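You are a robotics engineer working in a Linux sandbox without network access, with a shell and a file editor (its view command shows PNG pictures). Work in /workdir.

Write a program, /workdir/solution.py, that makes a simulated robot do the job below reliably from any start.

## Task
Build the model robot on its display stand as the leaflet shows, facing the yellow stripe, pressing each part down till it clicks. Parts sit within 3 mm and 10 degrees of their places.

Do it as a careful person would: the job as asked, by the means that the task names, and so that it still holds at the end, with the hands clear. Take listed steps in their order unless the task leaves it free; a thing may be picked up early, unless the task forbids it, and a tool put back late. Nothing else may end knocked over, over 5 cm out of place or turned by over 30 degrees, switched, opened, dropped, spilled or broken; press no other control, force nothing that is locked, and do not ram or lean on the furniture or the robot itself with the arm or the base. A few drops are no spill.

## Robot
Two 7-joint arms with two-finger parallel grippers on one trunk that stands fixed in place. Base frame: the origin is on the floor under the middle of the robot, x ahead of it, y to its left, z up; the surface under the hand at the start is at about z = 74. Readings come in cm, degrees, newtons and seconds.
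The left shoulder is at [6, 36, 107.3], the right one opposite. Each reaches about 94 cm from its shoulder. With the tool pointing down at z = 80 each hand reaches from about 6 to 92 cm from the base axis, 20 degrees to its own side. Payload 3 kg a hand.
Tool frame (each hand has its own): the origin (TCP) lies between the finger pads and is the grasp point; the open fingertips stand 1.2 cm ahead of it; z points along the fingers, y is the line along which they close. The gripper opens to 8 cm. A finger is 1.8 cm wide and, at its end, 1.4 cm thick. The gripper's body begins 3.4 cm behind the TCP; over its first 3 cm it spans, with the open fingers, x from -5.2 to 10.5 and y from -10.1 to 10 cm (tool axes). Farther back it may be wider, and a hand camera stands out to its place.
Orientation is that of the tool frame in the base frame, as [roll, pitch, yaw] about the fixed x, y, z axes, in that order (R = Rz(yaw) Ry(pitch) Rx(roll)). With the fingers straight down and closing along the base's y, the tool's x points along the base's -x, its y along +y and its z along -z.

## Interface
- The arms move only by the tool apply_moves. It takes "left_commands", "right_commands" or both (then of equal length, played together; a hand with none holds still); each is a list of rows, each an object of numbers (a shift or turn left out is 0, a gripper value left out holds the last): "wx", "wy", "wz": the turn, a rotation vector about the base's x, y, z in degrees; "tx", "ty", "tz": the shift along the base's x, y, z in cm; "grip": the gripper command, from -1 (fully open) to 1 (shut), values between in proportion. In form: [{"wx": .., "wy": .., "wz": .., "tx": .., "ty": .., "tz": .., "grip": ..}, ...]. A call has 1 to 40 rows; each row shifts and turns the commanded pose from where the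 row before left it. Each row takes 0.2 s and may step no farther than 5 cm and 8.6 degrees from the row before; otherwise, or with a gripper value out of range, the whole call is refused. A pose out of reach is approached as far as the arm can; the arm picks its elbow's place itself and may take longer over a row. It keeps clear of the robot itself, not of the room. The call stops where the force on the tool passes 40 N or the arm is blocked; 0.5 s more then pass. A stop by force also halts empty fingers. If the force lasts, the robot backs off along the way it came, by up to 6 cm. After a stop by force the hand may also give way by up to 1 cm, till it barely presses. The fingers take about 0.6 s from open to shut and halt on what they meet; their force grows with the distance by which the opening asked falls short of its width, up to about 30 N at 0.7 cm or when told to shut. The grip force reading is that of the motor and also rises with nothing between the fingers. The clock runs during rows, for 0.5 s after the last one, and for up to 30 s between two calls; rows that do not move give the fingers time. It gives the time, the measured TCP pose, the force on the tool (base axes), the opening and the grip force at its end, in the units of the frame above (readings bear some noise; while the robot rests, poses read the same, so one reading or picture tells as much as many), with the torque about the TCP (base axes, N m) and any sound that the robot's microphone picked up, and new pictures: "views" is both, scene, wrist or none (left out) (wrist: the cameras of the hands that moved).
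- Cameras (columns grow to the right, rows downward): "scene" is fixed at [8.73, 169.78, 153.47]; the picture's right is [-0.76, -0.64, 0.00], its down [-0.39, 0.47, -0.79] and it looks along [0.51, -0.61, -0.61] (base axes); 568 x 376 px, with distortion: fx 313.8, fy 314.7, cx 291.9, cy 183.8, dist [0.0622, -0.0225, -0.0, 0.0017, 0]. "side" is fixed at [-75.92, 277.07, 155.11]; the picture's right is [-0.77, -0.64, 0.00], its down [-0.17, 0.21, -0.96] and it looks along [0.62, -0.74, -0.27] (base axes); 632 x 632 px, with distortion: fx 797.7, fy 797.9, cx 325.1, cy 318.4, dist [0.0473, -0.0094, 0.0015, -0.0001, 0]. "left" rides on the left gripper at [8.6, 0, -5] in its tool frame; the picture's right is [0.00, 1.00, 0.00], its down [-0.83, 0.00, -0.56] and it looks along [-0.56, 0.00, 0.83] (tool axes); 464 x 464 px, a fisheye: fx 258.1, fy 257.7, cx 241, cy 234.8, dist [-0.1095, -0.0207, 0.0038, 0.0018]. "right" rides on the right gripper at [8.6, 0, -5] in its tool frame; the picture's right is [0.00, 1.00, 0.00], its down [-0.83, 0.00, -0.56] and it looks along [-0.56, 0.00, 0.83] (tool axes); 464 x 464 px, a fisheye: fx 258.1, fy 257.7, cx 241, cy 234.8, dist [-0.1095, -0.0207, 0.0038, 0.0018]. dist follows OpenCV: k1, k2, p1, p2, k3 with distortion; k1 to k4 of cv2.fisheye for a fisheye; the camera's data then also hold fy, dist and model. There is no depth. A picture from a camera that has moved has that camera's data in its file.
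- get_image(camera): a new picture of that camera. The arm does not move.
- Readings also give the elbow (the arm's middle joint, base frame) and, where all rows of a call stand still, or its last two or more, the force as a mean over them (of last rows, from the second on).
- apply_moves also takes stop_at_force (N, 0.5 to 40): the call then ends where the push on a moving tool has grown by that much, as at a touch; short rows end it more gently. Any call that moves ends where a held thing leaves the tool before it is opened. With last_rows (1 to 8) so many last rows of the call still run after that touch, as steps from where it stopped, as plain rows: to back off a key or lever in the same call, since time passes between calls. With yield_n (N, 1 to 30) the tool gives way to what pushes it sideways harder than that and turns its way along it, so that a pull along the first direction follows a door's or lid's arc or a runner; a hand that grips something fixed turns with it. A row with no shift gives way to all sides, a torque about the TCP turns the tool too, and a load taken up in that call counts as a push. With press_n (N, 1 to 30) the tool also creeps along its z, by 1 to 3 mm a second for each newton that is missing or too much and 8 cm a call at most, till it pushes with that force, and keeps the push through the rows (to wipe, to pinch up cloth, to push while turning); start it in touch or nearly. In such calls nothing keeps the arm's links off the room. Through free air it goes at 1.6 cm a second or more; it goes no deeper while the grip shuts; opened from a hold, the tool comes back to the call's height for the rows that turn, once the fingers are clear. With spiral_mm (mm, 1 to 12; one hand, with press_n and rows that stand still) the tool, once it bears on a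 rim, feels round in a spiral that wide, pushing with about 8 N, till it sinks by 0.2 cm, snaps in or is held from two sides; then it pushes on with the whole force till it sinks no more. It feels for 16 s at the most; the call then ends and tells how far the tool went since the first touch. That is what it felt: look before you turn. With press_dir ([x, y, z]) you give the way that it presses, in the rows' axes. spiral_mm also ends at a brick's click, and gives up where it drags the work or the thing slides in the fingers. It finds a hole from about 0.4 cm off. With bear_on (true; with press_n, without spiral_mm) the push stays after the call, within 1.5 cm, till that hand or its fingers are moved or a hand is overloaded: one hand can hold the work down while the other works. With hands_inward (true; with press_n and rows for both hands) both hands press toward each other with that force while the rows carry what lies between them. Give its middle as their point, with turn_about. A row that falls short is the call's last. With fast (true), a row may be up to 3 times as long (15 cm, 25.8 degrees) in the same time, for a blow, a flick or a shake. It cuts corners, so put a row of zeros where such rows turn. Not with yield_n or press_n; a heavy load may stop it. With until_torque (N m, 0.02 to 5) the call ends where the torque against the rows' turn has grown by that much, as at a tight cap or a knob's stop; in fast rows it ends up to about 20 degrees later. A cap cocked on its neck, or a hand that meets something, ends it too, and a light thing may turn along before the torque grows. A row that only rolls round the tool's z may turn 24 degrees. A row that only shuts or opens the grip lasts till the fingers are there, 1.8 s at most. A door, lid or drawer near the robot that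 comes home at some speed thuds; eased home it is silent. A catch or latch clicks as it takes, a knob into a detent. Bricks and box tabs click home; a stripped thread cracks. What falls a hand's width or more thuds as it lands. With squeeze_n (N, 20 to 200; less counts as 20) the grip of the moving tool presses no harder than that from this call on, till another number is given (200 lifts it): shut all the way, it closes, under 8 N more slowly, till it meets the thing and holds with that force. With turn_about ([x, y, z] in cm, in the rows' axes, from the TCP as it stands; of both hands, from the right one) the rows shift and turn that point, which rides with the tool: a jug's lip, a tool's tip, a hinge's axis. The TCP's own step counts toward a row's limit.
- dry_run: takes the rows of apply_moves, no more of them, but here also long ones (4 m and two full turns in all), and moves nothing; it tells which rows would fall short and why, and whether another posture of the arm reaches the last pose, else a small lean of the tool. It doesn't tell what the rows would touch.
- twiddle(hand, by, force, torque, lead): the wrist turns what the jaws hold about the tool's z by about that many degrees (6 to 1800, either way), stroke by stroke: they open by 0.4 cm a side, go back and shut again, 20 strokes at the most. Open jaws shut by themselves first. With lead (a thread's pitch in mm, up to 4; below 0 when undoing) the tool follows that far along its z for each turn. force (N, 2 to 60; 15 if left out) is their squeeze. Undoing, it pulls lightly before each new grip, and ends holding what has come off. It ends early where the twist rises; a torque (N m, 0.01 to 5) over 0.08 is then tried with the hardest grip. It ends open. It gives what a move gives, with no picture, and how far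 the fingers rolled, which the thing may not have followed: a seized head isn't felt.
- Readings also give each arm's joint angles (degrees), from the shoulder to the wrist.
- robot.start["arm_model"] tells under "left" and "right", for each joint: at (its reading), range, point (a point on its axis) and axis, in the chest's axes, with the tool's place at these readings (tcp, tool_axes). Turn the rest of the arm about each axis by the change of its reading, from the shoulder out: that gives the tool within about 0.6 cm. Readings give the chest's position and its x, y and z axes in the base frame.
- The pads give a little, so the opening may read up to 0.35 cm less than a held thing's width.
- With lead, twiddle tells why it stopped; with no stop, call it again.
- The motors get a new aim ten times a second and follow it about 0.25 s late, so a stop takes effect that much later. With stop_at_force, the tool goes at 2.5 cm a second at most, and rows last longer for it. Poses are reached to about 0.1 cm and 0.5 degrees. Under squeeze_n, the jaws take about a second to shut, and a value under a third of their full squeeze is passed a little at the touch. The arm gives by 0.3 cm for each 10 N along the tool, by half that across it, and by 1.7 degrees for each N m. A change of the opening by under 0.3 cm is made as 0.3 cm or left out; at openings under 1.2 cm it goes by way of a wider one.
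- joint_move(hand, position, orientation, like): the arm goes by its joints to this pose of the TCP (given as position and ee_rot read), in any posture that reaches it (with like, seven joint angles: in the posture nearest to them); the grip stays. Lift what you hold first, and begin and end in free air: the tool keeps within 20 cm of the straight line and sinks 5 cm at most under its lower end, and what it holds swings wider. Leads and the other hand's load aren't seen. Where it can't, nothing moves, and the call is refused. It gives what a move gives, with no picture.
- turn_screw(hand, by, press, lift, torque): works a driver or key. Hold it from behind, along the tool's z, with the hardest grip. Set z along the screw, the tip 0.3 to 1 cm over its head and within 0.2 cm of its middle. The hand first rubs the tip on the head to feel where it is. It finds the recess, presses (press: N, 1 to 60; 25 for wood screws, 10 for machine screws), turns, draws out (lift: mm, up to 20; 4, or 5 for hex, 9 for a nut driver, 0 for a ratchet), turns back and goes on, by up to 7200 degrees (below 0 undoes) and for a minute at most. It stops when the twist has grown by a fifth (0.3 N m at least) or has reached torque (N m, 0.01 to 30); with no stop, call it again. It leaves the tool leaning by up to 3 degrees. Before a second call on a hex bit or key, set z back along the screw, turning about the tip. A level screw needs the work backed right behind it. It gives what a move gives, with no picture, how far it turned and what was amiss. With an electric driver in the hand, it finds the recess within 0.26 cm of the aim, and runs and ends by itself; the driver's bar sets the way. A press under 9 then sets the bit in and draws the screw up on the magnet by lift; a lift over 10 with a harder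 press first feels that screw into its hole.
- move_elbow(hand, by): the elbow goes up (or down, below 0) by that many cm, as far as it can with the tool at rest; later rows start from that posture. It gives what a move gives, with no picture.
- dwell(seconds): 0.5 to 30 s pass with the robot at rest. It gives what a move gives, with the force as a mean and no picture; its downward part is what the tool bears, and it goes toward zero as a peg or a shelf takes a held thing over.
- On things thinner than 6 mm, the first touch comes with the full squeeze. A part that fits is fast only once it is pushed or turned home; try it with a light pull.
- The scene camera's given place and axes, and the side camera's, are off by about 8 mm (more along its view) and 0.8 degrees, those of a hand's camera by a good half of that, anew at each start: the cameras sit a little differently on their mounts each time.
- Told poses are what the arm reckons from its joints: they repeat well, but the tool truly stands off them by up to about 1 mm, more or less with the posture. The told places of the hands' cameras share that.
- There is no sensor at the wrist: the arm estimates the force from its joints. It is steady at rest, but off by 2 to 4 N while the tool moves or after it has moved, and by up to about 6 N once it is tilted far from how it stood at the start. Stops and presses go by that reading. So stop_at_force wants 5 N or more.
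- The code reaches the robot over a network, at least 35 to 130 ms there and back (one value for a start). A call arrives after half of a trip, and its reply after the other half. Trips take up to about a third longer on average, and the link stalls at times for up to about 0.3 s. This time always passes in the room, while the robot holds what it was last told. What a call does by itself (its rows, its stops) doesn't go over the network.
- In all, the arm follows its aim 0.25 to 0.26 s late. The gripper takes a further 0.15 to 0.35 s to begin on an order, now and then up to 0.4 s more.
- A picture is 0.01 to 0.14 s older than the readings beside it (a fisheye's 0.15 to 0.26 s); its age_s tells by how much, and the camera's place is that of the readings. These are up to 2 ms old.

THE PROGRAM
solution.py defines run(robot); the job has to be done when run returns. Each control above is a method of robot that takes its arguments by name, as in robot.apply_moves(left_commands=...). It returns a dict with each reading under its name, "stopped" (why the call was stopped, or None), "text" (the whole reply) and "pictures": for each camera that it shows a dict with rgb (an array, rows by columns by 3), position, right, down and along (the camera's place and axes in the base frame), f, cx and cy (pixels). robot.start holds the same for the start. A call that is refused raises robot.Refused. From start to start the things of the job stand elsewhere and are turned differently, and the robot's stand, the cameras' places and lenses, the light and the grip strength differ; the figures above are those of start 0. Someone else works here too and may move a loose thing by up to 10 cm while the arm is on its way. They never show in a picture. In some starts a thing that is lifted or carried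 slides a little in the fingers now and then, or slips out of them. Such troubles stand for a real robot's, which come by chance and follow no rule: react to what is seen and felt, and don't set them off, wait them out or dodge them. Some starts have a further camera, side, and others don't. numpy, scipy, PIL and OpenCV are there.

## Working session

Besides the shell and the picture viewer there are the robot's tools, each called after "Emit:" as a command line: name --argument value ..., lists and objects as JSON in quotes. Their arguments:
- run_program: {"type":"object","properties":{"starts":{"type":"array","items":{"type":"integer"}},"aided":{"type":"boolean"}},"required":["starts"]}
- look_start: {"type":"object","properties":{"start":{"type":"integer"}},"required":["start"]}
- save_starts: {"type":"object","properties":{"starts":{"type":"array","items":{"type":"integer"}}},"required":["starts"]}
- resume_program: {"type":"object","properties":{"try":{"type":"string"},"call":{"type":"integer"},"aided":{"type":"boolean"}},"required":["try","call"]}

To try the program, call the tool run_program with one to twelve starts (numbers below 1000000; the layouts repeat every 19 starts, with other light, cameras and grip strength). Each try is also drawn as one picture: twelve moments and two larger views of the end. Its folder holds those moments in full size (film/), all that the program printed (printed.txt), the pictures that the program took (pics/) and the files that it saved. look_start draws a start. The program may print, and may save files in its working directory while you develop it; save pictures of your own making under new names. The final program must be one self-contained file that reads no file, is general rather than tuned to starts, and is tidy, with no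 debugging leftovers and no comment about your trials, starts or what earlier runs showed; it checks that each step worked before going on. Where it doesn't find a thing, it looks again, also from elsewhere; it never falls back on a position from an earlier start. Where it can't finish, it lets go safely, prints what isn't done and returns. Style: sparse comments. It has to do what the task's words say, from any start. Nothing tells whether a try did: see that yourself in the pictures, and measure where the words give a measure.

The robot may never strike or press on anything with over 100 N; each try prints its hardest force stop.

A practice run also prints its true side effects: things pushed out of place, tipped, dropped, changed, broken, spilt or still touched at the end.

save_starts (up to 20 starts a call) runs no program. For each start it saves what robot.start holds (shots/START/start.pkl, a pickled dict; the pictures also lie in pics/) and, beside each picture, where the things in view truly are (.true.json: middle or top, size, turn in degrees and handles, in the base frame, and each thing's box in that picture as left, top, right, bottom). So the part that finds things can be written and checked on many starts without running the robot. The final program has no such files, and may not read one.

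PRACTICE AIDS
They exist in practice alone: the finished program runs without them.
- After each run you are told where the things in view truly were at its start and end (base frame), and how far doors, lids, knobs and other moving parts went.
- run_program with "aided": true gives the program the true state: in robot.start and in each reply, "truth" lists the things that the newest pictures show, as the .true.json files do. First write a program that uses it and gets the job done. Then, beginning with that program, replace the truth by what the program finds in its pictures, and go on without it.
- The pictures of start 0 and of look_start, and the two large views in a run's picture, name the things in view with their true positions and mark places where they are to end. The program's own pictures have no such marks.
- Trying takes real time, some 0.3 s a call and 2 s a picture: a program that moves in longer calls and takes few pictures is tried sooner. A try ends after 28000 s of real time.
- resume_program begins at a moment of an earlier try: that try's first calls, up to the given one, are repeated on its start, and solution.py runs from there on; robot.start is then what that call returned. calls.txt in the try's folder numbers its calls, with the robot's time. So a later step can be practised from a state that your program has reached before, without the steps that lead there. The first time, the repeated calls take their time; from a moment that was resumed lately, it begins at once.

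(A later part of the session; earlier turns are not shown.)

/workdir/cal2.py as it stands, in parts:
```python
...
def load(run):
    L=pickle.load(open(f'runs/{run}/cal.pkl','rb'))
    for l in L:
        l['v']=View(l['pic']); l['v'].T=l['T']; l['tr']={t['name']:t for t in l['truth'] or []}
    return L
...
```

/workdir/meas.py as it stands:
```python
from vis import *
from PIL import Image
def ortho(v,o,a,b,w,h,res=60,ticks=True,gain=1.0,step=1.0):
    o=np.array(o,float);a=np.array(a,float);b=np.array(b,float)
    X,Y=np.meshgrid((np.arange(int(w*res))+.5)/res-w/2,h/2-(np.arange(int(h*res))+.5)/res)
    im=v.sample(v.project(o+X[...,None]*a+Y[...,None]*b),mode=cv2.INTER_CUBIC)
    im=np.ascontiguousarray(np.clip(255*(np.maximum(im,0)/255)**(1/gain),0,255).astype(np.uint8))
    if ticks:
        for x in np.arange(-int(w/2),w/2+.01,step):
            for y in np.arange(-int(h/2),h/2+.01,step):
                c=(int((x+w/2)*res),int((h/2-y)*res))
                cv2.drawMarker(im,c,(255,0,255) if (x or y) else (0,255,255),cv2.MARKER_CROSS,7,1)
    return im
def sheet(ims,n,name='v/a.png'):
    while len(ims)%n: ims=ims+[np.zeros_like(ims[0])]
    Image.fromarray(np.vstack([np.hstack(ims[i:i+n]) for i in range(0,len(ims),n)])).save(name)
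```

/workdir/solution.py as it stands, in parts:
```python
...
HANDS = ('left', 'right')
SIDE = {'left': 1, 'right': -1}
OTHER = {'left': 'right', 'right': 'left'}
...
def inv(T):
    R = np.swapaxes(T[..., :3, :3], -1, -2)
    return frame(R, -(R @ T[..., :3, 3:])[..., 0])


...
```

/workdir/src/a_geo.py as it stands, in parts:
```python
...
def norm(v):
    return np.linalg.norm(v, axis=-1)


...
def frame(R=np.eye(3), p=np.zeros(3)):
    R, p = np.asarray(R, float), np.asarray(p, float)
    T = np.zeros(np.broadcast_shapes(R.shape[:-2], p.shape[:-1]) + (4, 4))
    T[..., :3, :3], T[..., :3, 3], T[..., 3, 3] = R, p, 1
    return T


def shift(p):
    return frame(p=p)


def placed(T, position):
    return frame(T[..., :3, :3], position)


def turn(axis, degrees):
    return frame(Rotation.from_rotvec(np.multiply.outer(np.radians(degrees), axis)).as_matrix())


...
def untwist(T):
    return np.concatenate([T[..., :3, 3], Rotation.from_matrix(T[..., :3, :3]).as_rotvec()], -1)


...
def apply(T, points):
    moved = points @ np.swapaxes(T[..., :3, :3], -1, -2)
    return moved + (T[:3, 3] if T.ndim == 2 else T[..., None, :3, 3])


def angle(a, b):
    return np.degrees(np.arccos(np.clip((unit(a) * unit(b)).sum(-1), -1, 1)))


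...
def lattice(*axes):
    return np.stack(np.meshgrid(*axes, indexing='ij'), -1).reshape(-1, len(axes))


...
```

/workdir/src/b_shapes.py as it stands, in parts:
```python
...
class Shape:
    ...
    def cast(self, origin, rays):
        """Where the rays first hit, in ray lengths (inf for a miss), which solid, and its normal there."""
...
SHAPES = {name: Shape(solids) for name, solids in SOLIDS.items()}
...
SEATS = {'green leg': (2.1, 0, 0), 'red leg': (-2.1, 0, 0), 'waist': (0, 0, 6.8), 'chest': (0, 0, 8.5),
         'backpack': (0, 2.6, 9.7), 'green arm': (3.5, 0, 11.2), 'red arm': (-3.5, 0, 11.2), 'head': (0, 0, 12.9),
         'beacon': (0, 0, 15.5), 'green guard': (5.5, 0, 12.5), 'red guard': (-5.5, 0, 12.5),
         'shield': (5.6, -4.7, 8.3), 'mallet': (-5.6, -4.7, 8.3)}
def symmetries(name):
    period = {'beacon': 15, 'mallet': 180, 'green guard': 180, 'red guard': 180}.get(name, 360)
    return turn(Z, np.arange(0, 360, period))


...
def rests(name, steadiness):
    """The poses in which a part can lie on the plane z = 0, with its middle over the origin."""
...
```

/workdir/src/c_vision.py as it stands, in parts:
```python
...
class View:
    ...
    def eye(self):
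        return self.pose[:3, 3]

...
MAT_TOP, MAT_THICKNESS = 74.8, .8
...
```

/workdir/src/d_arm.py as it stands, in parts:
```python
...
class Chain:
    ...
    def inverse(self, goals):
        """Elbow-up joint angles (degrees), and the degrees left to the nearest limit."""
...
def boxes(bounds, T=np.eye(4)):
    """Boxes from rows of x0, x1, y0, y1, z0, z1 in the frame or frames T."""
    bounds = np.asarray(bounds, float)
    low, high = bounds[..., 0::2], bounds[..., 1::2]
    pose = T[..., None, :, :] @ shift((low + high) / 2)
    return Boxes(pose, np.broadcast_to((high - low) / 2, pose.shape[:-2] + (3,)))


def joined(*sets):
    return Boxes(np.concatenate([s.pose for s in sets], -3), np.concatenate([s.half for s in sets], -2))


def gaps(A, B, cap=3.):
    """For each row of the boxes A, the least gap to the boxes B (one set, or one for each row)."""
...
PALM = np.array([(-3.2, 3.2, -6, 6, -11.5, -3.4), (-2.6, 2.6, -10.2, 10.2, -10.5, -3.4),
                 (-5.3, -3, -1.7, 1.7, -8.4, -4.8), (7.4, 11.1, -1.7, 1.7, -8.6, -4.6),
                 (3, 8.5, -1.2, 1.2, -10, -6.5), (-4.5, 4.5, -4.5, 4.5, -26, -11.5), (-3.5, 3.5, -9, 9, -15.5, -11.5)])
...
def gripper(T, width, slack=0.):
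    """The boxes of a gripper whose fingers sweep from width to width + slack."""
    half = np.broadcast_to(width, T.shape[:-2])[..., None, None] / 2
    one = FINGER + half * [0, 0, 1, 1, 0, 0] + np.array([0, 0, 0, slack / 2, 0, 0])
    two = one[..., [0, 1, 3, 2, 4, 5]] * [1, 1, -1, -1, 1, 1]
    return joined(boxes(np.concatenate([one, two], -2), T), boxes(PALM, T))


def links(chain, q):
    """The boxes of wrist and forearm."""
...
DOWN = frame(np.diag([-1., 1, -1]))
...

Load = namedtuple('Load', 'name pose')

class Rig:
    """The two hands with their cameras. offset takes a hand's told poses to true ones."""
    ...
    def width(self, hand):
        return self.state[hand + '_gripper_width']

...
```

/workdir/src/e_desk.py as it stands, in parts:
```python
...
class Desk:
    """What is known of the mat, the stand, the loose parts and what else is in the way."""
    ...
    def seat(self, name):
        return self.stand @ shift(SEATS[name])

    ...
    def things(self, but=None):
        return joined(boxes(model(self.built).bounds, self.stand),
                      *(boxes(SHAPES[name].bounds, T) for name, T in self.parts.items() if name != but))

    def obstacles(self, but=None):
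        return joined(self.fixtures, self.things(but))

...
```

```bash
cd /workdir
cat > src/f_plan.py <<'E'
from e_desk import *


# ---------------------------------------------------------------- grasps

class Grasps(namedtuple('Grasps', 'pose width cost seat_cost')):
    """Tool poses in a part's frame, with how poor each is for holding the part and for pressing it home."""

    def pick(self, i):
        return Grasps(*(column[i] for column in self))


SLACK, BACK = 1.2, 4.5  # how much wider than a part the jaws open, and from how far they approach it
JAW = lattice(np.linspace(-1.1, 1.1, 12), [0.], np.arange(-3.4, 1.5, .2))
PAD = (np.abs(JAW[:, 0]) < 1) & (JAW[:, 2] > -.7) & (JAW[:, 2] < 1.1)


@lru_cache(None)
def relief(name, axis):
    """How far a part stands out each way along one of its axes, on a grid of millimetres."""
    ticks, n = np.arange(-90, 91) * .1, np.eye(3)[axis]
    plane = lattice(ticks, ticks) @ np.delete(np.eye(3), axis, 0)
    return [(20 - SHAPES[name].cast(plane + 20 * way, np.tile(-way, (len(plane), 1)))[0]).astype(np.float32)
            for way in (n, -n)]


def rate(name, poses, axis):
    """Centres tool poses that close along an axis of the part between its faces, and rates them."""
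    cells = np.clip(np.rint(np.delete(apply(poses, JAW), axis, 2) * 10).astype(int) + 90, 0, 180) @ (181, 1)
    sides = [heights[cells] for heights in relief(name, axis)]
    tops = np.maximum([side.max(1) for side in sides], -9)
    contact = PAD & (sides[0] > tops[0][:, None] - .07) & (sides[1] > tops[1][:, None] - .07)
    poses, area = poses.copy(), contact.sum(1) * .04
    poses[:, axis, 3] = (tops[0] - tops[1]) / 2
    centre = contact @ JAW / np.maximum(contact.sum(1), 1)[:, None]
    point = apply(poses, centre[:, None])[:, 0]
    cost = 1.5 / np.sqrt(area + .01) + np.abs(centre[:, 0]) + .15 * norm(point - SHAPES[name].middle)
    cost[(area < .15) | (tops.sum(0) > 6.6)] = np.inf
    cost[apply(inv(poses), SHAPES[name].corners)[..., 2].min(1) < -3.1] = np.inf
    lever = norm(point[:, :2] * np.where(np.arange(2) == axis, .45, 1))
    seat_cost = (lever / .4) ** 2 + .12 * np.abs(point[:, 2]) + (angle(poses[:, :3, 2], -Z) / 40) ** 2
    seat_cost[(lever > .9) | (area < .4) | (axis == 2)] = np.inf
    return Grasps(poses, tops.sum(0), cost, seat_cost)


@lru_cache(None)
def grasps(name):
    """For each way to close and to approach, the best few places on the part at several depths."""
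    shape, found = SHAPES[name], []
    for axis, degrees in itertools.product(range(3), range(0, 360, 15)):
        n = np.eye(3)[axis]
        T = turn(n, degrees) @ frame(np.roll(np.eye(3), axis - 1, 0))
        corners = apply(inv(T), shape.corners)
        low, high = np.rint(corners.min(0) / .25), np.rint(corners.max(0) / .25)
        places = .25 * lattice(np.arange(low[0], high[0] + 1), [0.], np.arange(low[2] - 3, low[2] + 13))
        rated = rate(name, T @ shift(places), axis)
        for cost, count in ((rated.cost.copy(), 3), (rated.cost + rated.seat_cost, 1)):
            for _ in range(count):
                if np.isfinite(cost.min()):
                    aside = np.abs(places[:, 0] - places[cost.argmin(), 0])
                    found.append(rated.pick((aside < .01) & (cost < cost.min() + 1.3)))
                    cost[aside < 1.2] = np.inf
    every = Grasps(*map(np.concatenate, zip(*found)))
    every = every.pick(np.unique(every.pose.round(3).reshape(-1, 16) + 0., axis=0, return_index=True)[1])
    return Grasps(*map(np.concatenate, zip(every, every._replace(pose=every.pose @ turn(Z, 180)))))


def held(load):
    """The grasp by which a part is held."""
    pose = inv(load.pose)
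    rated = rate(load.name, pose[None], np.abs(pose[:3, 1]).argmax())
    return Grasps(pose[None], np.array([load.width]), np.zeros(1), rated.seat_cost)


# ---------------------------------------------------------------- plans

Plan = namedtuple('Plan', 'cost grasp step tool next_grasp', defaults=(np.inf, None, None, None, None))
HANDOVER, RELAY = 3, 8


def backed(tools, distance=BACK):
    return tools @ shift(-distance * Z)


def raised(tools, height):
    return shift(height * Z) @ tools


def cheapest(plans):
    return min(plans, key=lambda plan: plan.cost)


class Planner:
    """Finds how one part gets to its seat: at once, by way of the other hand, or after being laid down anew."""

    def __init__(self, rig, desk, name, parks, shunned=()):
        self.rig, self.desk, self.name, self.parks, self.shunned = rig, desk, name, parks, shunned
        self.grasps, self.obstacles = grasps(name), desk.obstacles(name)
        self.seats = {hand: self.seating(hand, self.grasps)[0] for hand in HANDS}

    def strain(self, hand, tools, widths, lift, steepest=60):
        """The cost of tool poses at which the jaws shut or open; inf where the hand does not fit or reach."""
        tilt, glance = angle(tools[:, :3, 2], -Z), angle((tools @ self.rig.mount[hand])[:, :3, 2], -Z)
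        i = np.flatnonzero((tilt < steepest) & (glance < 62))
        cost = np.full(len(tools), np.inf)
        cost[i] = (tilt[i] / 50) ** 2 + (glance[i] / 55) ** 4
        for moved, weight in ((tools, .2), (backed(tools, 2), .1), (backed(tools), .1), (raised(tools, lift / 2), .1),
                              (raised(tools, lift), .1)):
            gap = gaps(gripper(moved[i], widths[i], SLACK), self.obstacles, 1.)
            cost[i] += np.where(gap > .1, weight / np.maximum(gap, .1) - weight, np.inf)
            i = i[gap > .1]
        if len(i):
            others = joined(self.obstacles, gripper(self.parks[OTHER[hand]], 8))
            for moved in (tools[i], raised(backed(tools[i], 2), lift)):
                q, room = self.rig.chain[hand].inverse(moved)
                free = gaps(joined(links(self.rig.chain[hand], q), boxes(PALM[5:], moved)), others) > 1.5
                cost[i] += np.where(free & (room > 6), (np.maximum(30 - room, 0) / 20) ** 2, np.inf)
        for other, tool in self.shunned:
            if other == hand:
                turned = np.degrees(norm(untwist(inv(tool) @ tools)[:, 3:]))
                cost += 4 * (norm(tools[:, :3, 3] - tool[:3, 3]) < 2.5) * np.clip(1.5 - turned / 30, 0, 1)
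        return cost

    def best_turned(self, hand, T, grasps, cost, lift):
        """For each grasp of the part at T, the least cost over the part's symmetries, and the tool's pose."""
        i, turned = np.flatnonzero(np.isfinite(cost)), T @ symmetries(self.name)
        total, tools = np.full(len(cost), np.inf), T @ grasps.pose
        if len(i):
            options = turned @ grasps.pose[i, None]
            strain = self.strain(hand, options.reshape(-1, 4, 4), np.repeat(grasps.width[i], len(turned)), lift)
            strain = strain.reshape(len(i), -1)
            total[i], tools[i] = cost[i] + strain.min(1), options[np.arange(len(i)), strain.argmin(1)]
        return total, tools

    def seating(self, hand, grasps):
        return self.best_turned(hand, self.desk.seat(self.name), grasps, grasps.cost + grasps.seat_cost, 4.5)

    def from_rest(self, T, relays=1):
        """The cheapest plan for the part lying at T, with the hand that picks it up and that hand's pose."""
        picks = {hand: self.best_turned(hand, T, self.grasps, self.grasps.cost, 3) for hand in HANDS}
        best, start = Plan(), None
        for way, hand in itertools.product((self.direct, self.handover, self.relay)[:2 + relays], HANDS):
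            plan = way(hand, self.grasps, picks[hand][0], best.cost)
            if plan.cost < best.cost:
                best, start = plan, (hand, picks[hand][1][plan.grasp])
        return best, start

    def from_hand(self, hand, ways):
        best = Plan()
        for way in ways:
            best = cheapest([best, way(hand, held(self.rig.load[hand]), np.zeros(1), best.cost)])
        return best

    def direct(self, hand, grasps, cost, bound):
        seats, tools = self.seating(hand, grasps._replace(cost=cost))
        i = seats.argmin()
        return Plan(seats[i], i, 'seat', tools[i])

    def handover(self, hand, grasps, cost, bound):
        seats = self.seats[OTHER[hand]]
        i, j = lattice(np.flatnonzero(cost < cost.min() + 3), np.flatnonzero(seats < seats.min() + 3)).T
        spread = angle(grasps.pose[i, :3, 2], self.grasps.pose[j, :3, 2])
        total = cost[i] + seats[j] + HANDOVER + np.where(spread > 65, np.abs(spread - 100) / 80, np.inf)
        order = np.argsort(total)[:min((total < bound).sum(), 6000)]
        best, tried = Plan(bound), set()
        for batch in np.array_split(order, len(order) // 300 + 1):
            batch = batch[total[batch] < best.cost - 1]
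            giver, taker = grasps.pick(i[batch]), self.grasps.pick(j[batch])
            gap = np.min([gaps(gripper(backed(giver.pose, a), giver.width, SLACK),
                               gripper(backed(taker.pose, b), taker.width, SLACK), 1.)
                          for a, b in ((0, 0), (2, 0), (0, 2))], 0) if len(batch) else np.zeros(0)
            penalty = total[batch] + .4 / np.maximum(gap, .1) - .4
            for k in np.argsort(penalty):
                pair = (giver.pose[k, :3, :3].round(2).tobytes(), taker.pose[k, :3, :3].round(2).tobytes())
                if gap[k] > .25 and pair not in tried and len(tried) < 25 and penalty[k] < best.cost - 1:
                    tried.add(pair)
                    strain, tool = self.meeting(hand, giver.pick(k), taker.pick(k))
                    best = cheapest([best, Plan(penalty[k] + strain, i[batch[k]], 'pass', tool, taker.pick(k))])
        return best if best.step else Plan()

    def meeting(self, hand, giver, taker):
        """Where, low over the mat, one hand can hold the part out to the other; and the cost of it."""
        side, other, across = SIDE[hand], OTHER[hand], inv(giver.pose) @ taker.pose
        yaw, tilt, roll = lattice(np.arange(-60, 61, 30), np.arange(0, 91, 15), np.arange(0, 360, 15)).T
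        first = turn(Z, yaw) @ turn(X, -side * tilt) @ DOWN @ turn(Z, roll)
        cost = 0
        for who, tools in ((hand, first), (other, first @ across)):
            along, glance = tools[:, :3, 2], angle((tools @ self.rig.mount[who])[:, :3, 2], -Z)
            cost = cost + (angle(along, -Z) / 80) ** 2 + (glance / 100) ** 2 + np.maximum(-along[:, 0], 0)
            cost[(along[:, 2] > .15) | (along[:, 1] * SIDE[who] > .2)] = np.inf
        turns = np.argsort(cost)[:min(np.isfinite(cost).sum(), 50)]
        spots = lattice((-4, 1), (-28, -17, 17, 28), (7, 11, 16))
        k, n = lattice(turns, np.arange(len(spots))).astype(int).T
        tools = placed(first[k], apply(self.desk.mat, spots[n]))
        cost = cost[k] + spots[n, 2] / 20 + np.abs(tools[:, 1, 3]) / 60
        poses = {hand: tools, other: tools @ across}
        part = boxes(SHAPES[self.name].bounds, tools @ inv(giver.pose))
        free = gaps(joined(part, gripper(tools, giver.width), gripper(poses[other], taker.width)), self.obstacles) > 2.5
        i = np.flatnonzero(free)[np.argsort(cost[free])[:160]]
        if not len(i):
            return np.inf, None
        bodies = []
        for who, pose in poses.items():
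            (q, room), (_, later) = (self.rig.chain[who].inverse(moved) for moved in (pose[i], backed(pose[i])))
            bodies.append(joined(links(self.rig.chain[who], q), boxes(PALM[5:], pose[i])))
            room = np.where(gaps(bodies[-1], self.obstacles) > 2.5, np.minimum(room, later), 0)
            cost[i] += np.where(room > 10, (np.maximum(35 - room, 0) / 20) ** 2, np.inf)
        cost[i[gaps(*bodies) < 2.5]] = np.inf
        i = i[cost[i].argmin()]
        return cost[i] - 1, tools[i]

    def relay(self, hand, grasps, cost, bound, trials=10):
        if cost.min() + RELAY + min(seats.min() for seats in self.seats.values()) + 1 > bound:
            return Plan()
        spots = apply(self.desk.mat, lattice((-7, -3, 1, 5), np.arange(-30, 31, 3), [.05]))
        size = SHAPES[self.name].radius
        free = gaps(boxes([(-size, size, -size, size, 5.1, 6)], shift(spots - 5 * Z)), self.desk.things(self.name), 5.)
        free = np.minimum(free, gaps(boxes([(-size, size, -size, size, 1, 2)], shift(spots)), self.desk.fixtures, 5.) * 5)
        merit = np.where(free > .3, free - norm(spots[:, :2] - (52, 0)) / 12, -np.inf)
        chosen = []
        for _ in range(3):
            if np.isfinite(merit.max()):
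                chosen.append(spots[merit.argmax()])
                merit[norm(spots - chosen[-1]) < 10] = -np.inf
        lying = np.array([shift(spot) @ turn(Z, yaw) @ rest for spot in chosen for yaw in range(0, 360, 30)
                          for rest in rests(self.name, .14)]).reshape(-1, 4, 4)
        i = np.argsort(cost)[:min(np.isfinite(cost).sum(), 12)]
        if not len(i) or not len(lying):
            return Plan()
        best, tools = Plan(bound), lying[:, None, None] @ symmetries(self.name)[:, None] @ grasps.pose[i]
        tools[..., 2, 3] += np.clip(MAT_TOP + .15 - self.lowest(tools, grasps.width[i]), 0, .4)
        total = self.strain(hand, tools.reshape(-1, 4, 4), np.resize(grasps.width[i], tools.size // 16), 3)
        total = (total.reshape(tools.shape[:3]) + cost[i]).reshape(len(lying), -1)
        hope = total.min(1) + 2 * (1 - lying[:, 2, 2])
        for _ in range(trials):
            k = hope.argmin()
            if hope[k] == np.inf:
                break
            after = self.from_rest(lying[k], 0)[0].cost
            best = cheapest([best, Plan(total[k].min() + RELAY + after, i[total[k].argmin() % len(i)], 'lay',
                                        tools[k].reshape(-1, 4, 4)[total[k].argmin()])])
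            turned = np.degrees(norm(untwist(inv(lying[k]) @ lying)[:, 3:]))
            hope += np.where(norm(lying[:, :3, 3] - lying[k, :3, 3]) < 8, 4, 1.5) * np.clip(1.2 - turned / 70, 0, 1)
            hope[k] = np.inf
        return best if best.step else Plan()

    @staticmethod
    def lowest(tools, widths):
        """The height of the open fingertips' lowest corner."""
        return tools[..., 2, 3] + 1.2 * tools[..., 2, 2] - .9 * np.abs(tools[..., 2, 0]) - (
            (widths + SLACK) / 2 + 1.45) * np.abs(tools[..., 2, 1])
E
sed -i "s/^Load = namedtuple('Load', 'name pose')/Load = namedtuple('Load', 'name pose width')/" src/d_arm.py
cat > d16.py <<'E'
from dv import *
class Fake:
    def __init__(s,n): s.start=pickle.load(open(f'shots/{n%19}/start.pkl','rb'))
def parks(mat): return {h:shift(mat[:3,3]+[-16,SIDE[h]*38,28])@DOWN for h in HANDS}
def say(G): return f'close {"xyz"[np.abs(G[:3,1]).argmax()]} at {G[:3,3].round(2)} dir {G[:3,2].round(1)}'
if __name__=='__main__':
  for run in sys.argv[1:]:
    d=pickle.load(open(f'runs/{run}/desk.pkl','rb')); rig=Rig(Fake(int(run.split('start')[1]))); print(run,d.stand[:3,3])
    for n in SEATS:
        if n in d.parts:
            t0=time.time(); P=Planner(rig,d,n,parks(d.mat)); t1=time.time(); plan,start=P.from_rest(d.parts[n])
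            if start: print(f'  {n:11s} {len(P.grasps.cost)} seats {P.seats["left"].min():.1f} {P.seats["right"].min():.1f} | {plan.cost:.1f} {start[0]} {plan.step} tilt {angle(start[1][:3,2],-Z):.0f}',say(P.grasps.pose[plan.grasp]),'>'+say(plan.next_grasp.pose) if plan.next_grasp else '',f'{t1-t0:.0f}s {time.time()-t1:.0f}s')
            else: print(f'  {n:11s} NO PLAN seats {P.seats["left"].min():.1f} {P.seats["right"].min():.1f}',d.parts[n][:3,3]-d.mat[:3,3],f'{time.time()-t1:.0f}s')
            del d.parts[n]
        d.built+=(n,)
E
export OMP_NUM_THREADS=1 OPENBLAS_NUM_THREADS=1; time python3 d16.py 011_start19
```

```text
011_start19 [67.   0.  76.2]
  green leg   2660 seats 1.9 1.9 | 10.9 right pass tilt 1 close y at [ 1.5  -0.17  4.  ] dir [-1.  0. -0.] >close y at [-0.   0.1  6.5] dir [ 0.  0. -1.] 0s 1s
  red leg     2656 seats 2.0 1.9 | 7.5 left pass tilt 15 close y at [ 0.6  -0.62  0.68] dir [-1.   0.  -0.3] >close y at [-0.13 -0.17  4.36] dir [ 0.3  0.  -1. ] 0s 0s
  waist       3826 seats 1.5 1.5 | 1.8 left seat tilt 0 close x at [0. 0. 2.] dir [ 0. -0. -1.]  0s 0s
  chest       2322 seats 1.6 1.6 | 1.9 left seat tilt 15 close y at [ 0.12 -0.2   3.33] dir [-0.3  0.  -1. ]  1s 0s
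  backpack    3924 seats 3.1 3.1 | 9.3 left pass tilt 1 close x at [0.   1.25 0.75] dir [ 0. -1.  0.] >close x at [0.  0.  3.5] dir [ 0. -0. -1.] 0s 0s
  green arm   3310 seats 3.6 3.6 | 8.9 right seat tilt 16 close y at [0.71 0.   1.77] dir [-0.7  0.  -0.7]  0s 0s
  red arm     3322 seats 3.9 3.9 | 11.1 left pass tilt 15 close z at [-0.53 -2.96 -3.66] dir [-1.   0.3  0. ] >close y at [-0.45  0.    1.69] dir [ 0.3  0.  -1. ] 0s 0s
  head        3764 seats 1.8 1.8 | 2.6 right seat tilt 19 close x at [0.   0.03 2.06] dir [ 0.  -0.3 -1. ]  0s 0s
  beacon      NO PLAN seats 2.3 2.3 [ 11.78 -24.1    0.76] 8s
  green guard 4402 seats 1.4 1.4 | 4.0 right seat tilt 14 close y at [0.21 0.   1.76] dir [-0.3  0.  -1. ]  1s 0s
  red guard   4402 seats 1.4 1.4 | 3.3 left seat tilt 17 close y at [0.28 0.   2.  ] dir [-0.3  0.  -1. ]  1s 0s
  shield      3514 seats 2.9 2.9 | 11.0 right pass tilt 0 close x at [0.  0.5 0.5] dir [ 0. -1.  0.] >close y at [-0.   -1.3   3.25] dir [ 0.  0. -1.] 0s 1s
  mallet      3494 seats 2.0 2.0 | 19.0 right lay tilt 1 close y at [-1.25  0.    4.75] dir [1. 0. 0.]  1s 25s
real	0m42.690s
user	0m41.179s
sys	0m1.492s
```

```bash
cd /workdir; ls; ls src; wc -l src/*.py
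```

```text
base.py
build.py
cal1.py
cal2.py
cam.py
d1.py
d10.py
d11.py
d12.py
d13.py
d14.py
d15.py
d16.py
d2.py
d3.py
d4.py
d5.py
d6.py
d7.py
d8.py
d9.py
dev_survey.py
dimfit.py
dims.py
dv.py
faces.py
init9.py
meas.py
model.py
parts.py
pics
poses9.pkl
runs
shots
show.py
solution.py
src
start0
t_col.py
t_ik.py
tab.py
v
vis.py
a_geo.py
b_shapes.py
c_vision.py
d_arm.py
e_desk.py
f_plan.py
  113 src/a_geo.py
  166 src/b_shapes.py
  392 src/c_vision.py
  307 src/d_arm.py
  114 src/e_desk.py
  251 src/f_plan.py
 1343 total
```

```bash
cd /workdir; cat src/a_geo.py src/b_shapes.py
```

```text
"""Builds the model robot on its display stand, part by part as the leaflet shows.

Lengths are in cm. Poses are 4 x 4 matrices. A part's frame has its origin in its socket,
x toward the model's green side, y toward its back and z up.
"""
import itertools
from collections import namedtuple
from functools import lru_cache

import cv2
import numpy as np
from scipy import ndimage
from scipy.spatial import ConvexHull
from scipy.spatial.transform import Rotation

X, Y, Z = np.eye(3)
HANDS = ('left', 'right')
SIDE = {'left': 1, 'right': -1}
OTHER = {'left': 'right', 'right': 'left'}


class Trouble(Exception):
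    """A step did not work out as planned."""


class NoWay(Trouble):
    """A move was not begun because no free way for it was found."""


# ---------------------------------------------------------------- geometry

def norm(v):
    return np.linalg.norm(v, axis=-1)


def unit(v):
    return v / (norm(v)[..., None] + 1e-12)


def frame(R=np.eye(3), p=np.zeros(3)):
    R, p = np.asarray(R, float), np.asarray(p, float)
    T = np.zeros(np.broadcast_shapes(R.shape[:-2], p.shape[:-1]) + (4, 4))
    T[..., :3, :3], T[..., :3, 3], T[..., 3, 3] = R, p, 1
    return T


def shift(p):
    return frame(p=p)


def placed(T, position):
    return frame(T[..., :3, :3], position)


def turn(axis, degrees):
    return frame(Rotation.from_rotvec(np.multiply.outer(np.radians(degrees), axis)).as_matrix())


def twist(x):
    return frame(Rotation.from_rotvec(x[3:6]).as_matrix(), x[:3])


def untwist(T):
    return np.concatenate([T[..., :3, 3], Rotation.from_matrix(T[..., :3, :3]).as_rotvec()], -1)


def inv(T):
    R = np.swapaxes(T[..., :3, :3], -1, -2)
    return frame(R, -(R @ T[..., :3, 3:])[..., 0])


def apply(T, points):
    moved = points @ np.swapaxes(T[..., :3, :3], -1, -2)
    return moved + (T[:3, 3] if T.ndim == 2 else T[..., None, :3, 3])


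def angle(a, b):
    return np.degrees(np.arccos(np.clip((unit(a) * unit(b)).sum(-1), -1, 1)))


def swing(a, b):
    """The least turn that takes direction a to direction b."""
    axis = np.cross(a, b)
    if norm(axis) < 1e-6:
        axis = np.cross(a, X if abs(a[0]) < .9 else Y)
    return turn(unit(axis), angle(a, b))


def heading(T):
    return np.degrees(np.arctan2(T[1, 0], T[0, 0]))


def apart(A, B, point=np.zeros(3)):
    """Distance at a point of the body, and angle, between two of its poses."""
    return norm(apply(A, point) - apply(B, point)), np.degrees(norm(untwist(inv(A) @ B)[3:]))


def lattice(*axes):
    return np.stack(np.meshgrid(*axes, indexing='ij'), -1).reshape(-1, len(axes))


def solve(residual, size, scale, stiffness, rounds=3, pull=None):
    """Robust Gauss-Newton from zero; stiffness weighs the unknowns, or else pull(x)."""
    pull = pull or (lambda x: x)
    x, steps = np.zeros(size), 1e-5 * np.eye(size)
    for _ in range(rounds):
        r, d = residual(x), pull(x)
        J = np.stack([residual(x + e) - r for e in steps], 1) * 1e5
        K = np.stack([pull(x + e) - d for e in steps], 1) * 1e5
        weight = 1 / (1 + (r / scale) ** 2)
        x = x - np.linalg.solve((J.T * weight) @ J + (K.T * stiffness) @ K + 1e-6 * np.eye(size),
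                                J.T @ (weight * r) + K.T @ (stiffness * d))
    return x
from a_geo import *


# ---------------------------------------------------------------- shapes

DARK, GREY, WHITE, ORANGE, RED, GREEN, YELLOW, TEAL, WOOD, BLUE = range(10)
Solid = namedtuple('Solid', 'colour corners rounded')


def block(colour, x0, x1, y0, y1, z0, z1, radius=0.):
    low, high = np.array([x0, y0, z0], float), np.array([x1, y1, z1], float)
    bevel = np.minimum(.586 * radius, .45 * (high - low))
    signs = lattice(*[(-1, 1)] * 3)
    corners = np.vstack([(low + high) / 2 + signs * ((high - low) / 2 - bevel * (1 - e)) for e in np.eye(3)])
    return Solid(colour, np.unique(corners.round(6), axis=0), radius > 0)


def rod(colour, u, v, *rings, axis=2):
    """A round solid through rings of (place along the axis, radius)."""
    a = np.arange(16) * np.pi / 8
    corners = np.vstack([np.c_[u + r * np.cos(a), v + r * np.sin(a), np.full(16, w)] for w, r in rings])
    return Solid(colour, np.roll(corners, (axis + 1) % 3, 1), True)


def slab(colour, outline, w0, w1, axis=2):
    corners = np.array([(u, v, w) for u, v in outline for w in (w0, w1)], float)
    return Solid(colour, np.roll(corners, (axis + 1) % 3, 1), False)


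def peg(x, y, z):
    return block(GREY, x - .33, x + .33, y - .33, y + .33, z, z + .68)


def red_twin(solids):
    return [Solid(RED if s.colour == GREEN else s.colour, s.corners * (-1, 1, 1), s.rounded) for s in solids]


class Shape:
    """A body made of convex solids, with points along its edges."""

    def __init__(self, solids, step=.2):
        self.solids, planes, edges = solids, [], []
        for index, solid in enumerate(solids):
            hull = ConvexHull(solid.corners)
            faces = hull.equations
            planes.append(faces[np.unique(faces.round(4) + 0., axis=0, return_index=True)[1]])
            for face, neighbours in enumerate(hull.neighbors):
                for k, other in enumerate(neighbours):
                    if other > face and faces[face, :3] @ faces[other, :3] < .999:
                        a, b = solid.corners[np.delete(hull.simplices[face], k)]
                        count = max(1, round(norm(b - a) / step))
                        rest = (*unit(b - a), *faces[face, :3], *faces[other, :3], norm(b - a) / count, index)
                        edges += [(*(a + (b - a) * (i + .5) / count), *rest) for i in range(count)]
        self.points, self.along, self.face_a, self.face_b, rest = np.split(np.array(edges), (3, 6, 9, 12), 1)
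        self.length, self.owner = rest[:, 0], rest[:, 1].astype(int)
        self.planes = planes
        self.colours = np.array([s.colour for s in solids])
        self.rounded = np.array([s.rounded for s in solids])
        self.bounds = np.array([np.c_[s.corners.min(0), s.corners.max(0)].ravel() for s in solids])
        self.corners = np.vstack([s.corners for s in solids])
        self.middle = (self.corners.min(0) + self.corners.max(0)) / 2
        self.radius = norm(self.corners - self.middle).max()

    def cast(self, origin, rays):
        """Where the rays first hit, in ray lengths (inf for a miss), which solid, and its normal there."""
        origin = np.broadcast_to(origin, rays.shape)
        depth, which, normal = np.full(len(rays), np.inf), np.zeros(len(rays), int), np.zeros((len(rays), 3))
        rays = np.where(np.abs(rays) < 1e-9, 1e-9, rays)
        for index, (planes, bounds) in enumerate(zip(self.planes, self.bounds)):
            a, b = (bounds[0::2] - origin) / rays, (bounds[1::2] - origin) / rays
            i = np.flatnonzero(np.minimum(a, b).max(1) < np.minimum(np.maximum(a, b).min(1), depth))
            if len(i):
                slope = rays[i] @ planes[:, :3].T + 1e-12
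                t = -(origin[i] @ planes[:, :3].T + planes[:, 3]) / slope
                entry, leave = np.where(slope < 0, t, -np.inf), np.where(slope < 0, np.inf, t).min(1)
                near = entry.max(1)
                hit = (near <= leave) & (near > 0) & (near < depth[i])
                depth[i[hit]], which[i[hit]], normal[i[hit]] = near[hit], index, planes[entry[hit].argmax(1), :3]
        return depth, which, normal

    def outline(self, eye):
        """Edge points seen from the eye: their indices, outward directions, and the colours in and out (-1: none)."""
        rays = self.points - eye
        a, b = (rays * self.face_a).sum(1) < 0, (rays * self.face_b).sum(1) < 0
        i = np.flatnonzero(a != b)
        rays = rays[i]
        out = unit(np.cross(self.along[i], rays))
        out *= np.sign((out * (self.face_a[i] + self.face_b[i])).sum(1) + 1e-9)[:, None]
        depth, which, _ = self.cast(eye, np.vstack([rays - .015 * out, rays + .01 * out, rays + .08 * out]))
        depth, which = depth.reshape(3, -1), which.reshape(3, -1)
        seen = np.isfinite(depth[0]) & (which[0] == self.owner[i]) & (depth[1] > 1 - .06 / norm(rays))
        beyond = np.where(np.isfinite(depth[2]), self.colours[which[2]], -1)
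        return i[seen], out[seen], self.colours[which[0]][seen], beyond[seen]


def plinth(inset, z):
    corners = [(7 - inset, 3.5 - .4 * inset), (4.5 - .4 * inset, 6 - inset)]
    return [(x * a, y * b, z) for x, y in corners for a in (-1, 1) for b in (-1, 1)]


LEG = [block(DARK, -1.38, 1.38, -3, 1.76, 0, 1.2, .12), block(ORANGE, -1.26, 1.26, -1.27, 1.45, 1.2, 4.57, .3),
       block(WHITE, -.87, .87, -.87, 1.07, 4.57, 6.78, .25), peg(0, 0, 6.8),
       block(ORANGE, -1.1, 1.1, -2.92, -1.75, 1.2, 1.36, .1), block(GREEN, -.88, .88, -1.8, -1.25, 3.24, 4.98, .2),
       block(GREEN, 1.25, 1.77, -.6, 1.06, 1.82, 3.8, .15)]
ARM = [block(GREY, -.7, 3.1, -.98, .98, 0, 1.3, .1), peg(2, 0, 1.3), block(WHITE, 1.31, 2.89, -.78, .78, -2.75, 0, .15),
       block(ORANGE, 1.05, 3.15, -3.15, 1.15, -4.55, -2.78, .2), block(GREEN, .97, 3.23, -3.78, -3.13, -4.57, -2.75, .05),
       block(DARK, 1.25, 2.95, -5.58, -3.82, -4.45, -2.9, .1), peg(2.1, -4.7, -2.9)]
GUARD = [block(GREEN, -1.37, 1.37, -1.47, 1.47, 0, 1.56, .3), block(WHITE, -.9, .9, -1, 1, 1.56, 1.62)]
SOLIDS = {
    'stand': [Solid(DARK, np.array(plinth(.15, -1.4) + plinth(0, -1.22) + plinth(0, -.18) + plinth(.15, 0)), True),
              block(GREEN, 4, 5.2, -.8, .8, 0, .03), block(RED, -5.2, -4, -.8, .8, 0, .03),
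              block(YELLOW, -4, 4, -5.5, -4.3, 0, .03), peg(2.1, 0, 0), peg(-2.1, 0, 0)],
    'green leg': LEG, 'red leg': red_twin(LEG),
    'waist': [block(GREY, -3.17, 3.17, -1.38, 1.58, 0, 1.69, .2), peg(0, 0, 1.7),
              block(ORANGE, -.75, .75, -1.76, -1.38, .18, 1.6, .1), block(WHITE, 1.22, 2.78, -1.49, -1.38, .4, 1.4, .05),
              block(WHITE, -2.78, -1.22, -1.49, -1.38, .4, 1.4, .05)],
    'chest': [block(DARK, -1.8, 1.8, -1.4, 1.4, 0, 1.2, .1), block(ORANGE, -2.47, 2.47, -1.87, 1.57, 1.2, 4.37, .35),
              peg(0, 0, 4.4), block(GREEN, 2.47, 4.3, -.89, .89, 1.9, 2.68, .08), peg(3.5, 0, 2.7),
              block(RED, -4.3, -2.47, -.89, .89, 1.9, 2.68, .08), peg(-3.5, 0, 2.7),
              block(GREY, -.88, .88, 1.4, 3.4, .4, 1.2, .08), peg(0, 2.6, 1.2),
              block(TEAL, -1.2, 1.2, -1.98, -1.87, 2.31, 3.73)],
    'backpack': [block(GREY, -1.87, 1.87, -.9, 1.02, 0, 3.16, .15), block(YELLOW, -.7, .7, 1.02, 1.1, .78, 2.56),
                 rod(DARK, 1.1, .12, (3.16, .58), (4.56, .58)), rod(DARK, -1.1, .12, (3.16, .58), (4.56, .58))],
    'green arm': ARM, 'red arm': red_twin(ARM),
    'head': [block(WHITE, -1.46, 1.46, -1.37, 1.37, 0, 2.57, .25), rod(GREY, 0, 0, (2.57, .3), (3.12, .3)),
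             rod(ORANGE, 0, 1.42, (1.46, .6), (1.59, .6), axis=0), rod(ORANGE, 0, 1.42, (-1.59, .6), (-1.46, .6), axis=0),
             block(TEAL, -1.18, 1.18, -1.47, -1.37, 1.12, 1.95)],
    'beacon': [rod(DARK, 0, 0, (0, .8), (.72, .8)), rod(YELLOW, 0, 0, (.72, .78), (1.3, .78), (1.7, .58), (1.97, .25))],
    'green guard': GUARD, 'red guard': red_twin(GUARD),
    'shield': [block(GREY, -.77, .77, -1.1, .7, 0, 1.38, .08),
               slab(WHITE, [(2.97, -1.98), (2.97, 1.98), (-1.55, 1.98), (-3.05, 1), (-3.05, -1), (-1.55, -1.98)], -1.5, -1.1, axis=1)],
    'mallet': [block(DARK, -.68, .68, -.68, .68, 0, 1.38, .08), rod(GREY, 0, 0, (1.38, .32), (4.02, .32)),
               block(YELLOW, -.78, .78, -1.47, 1.47, 4.02, 5.57, .12)],
}
SHAPES = {name: Shape(solids) for name, solids in SOLIDS.items()}

# The leaflet's order, with each part's socket in the stand's frame.
SEATS = {'green leg': (2.1, 0, 0), 'red leg': (-2.1, 0, 0), 'waist': (0, 0, 6.8), 'chest': (0, 0, 8.5),
         'backpack': (0, 2.6, 9.7), 'green arm': (3.5, 0, 11.2), 'red arm': (-3.5, 0, 11.2), 'head': (0, 0, 12.9),
         'beacon': (0, 0, 15.5), 'green guard': (5.5, 0, 12.5), 'red guard': (-5.5, 0, 12.5),
         'shield': (5.6, -4.7, 8.3), 'mallet': (-5.6, -4.7, 8.3)}


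def symmetries(name):
    period = {'beacon': 15, 'mallet': 180, 'green guard': 180, 'red guard': 180}.get(name, 360)
    return turn(Z, np.arange(0, 360, period))


@lru_cache(None)
def rests(name, steadiness):
    """The poses in which a part can lie on the plane z = 0, with its middle over the origin."""
    shape = SHAPES[name]
    volumes = [ConvexHull(solid.corners).volume for solid in shape.solids]
    centre = np.average([solid.corners.mean(0) for solid in shape.solids], 0, volumes)
    hull = ConvexHull(shape.corners)
    found = []
    for face in hull.equations[np.argsort(-(hull.equations @ np.r_[centre, 1]))]:
        foot = centre - (face @ np.r_[centre, 1]) * face[:3]
        touching = shape.corners[shape.corners @ face[:3] + face[3] > -.01]
        T = swing(face[:3], -Z)
        edges = ConvexHull(apply(T, touching)[:, :2]).equations
        steady = -(edges @ np.r_[apply(T, foot)[:2], 1]).max()
        twins = symmetries(name)[:, :3, :3] @ -face[:3]
        if steady > steadiness and all(angle(twins, U[2, :3]).min() > 20 for U in found):
            found.append(shift([*-apply(T, shape.middle)[:2], -face[3]]) @ T)
    return found if name != 'stand' else [shift(1.4 * Z)]
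```

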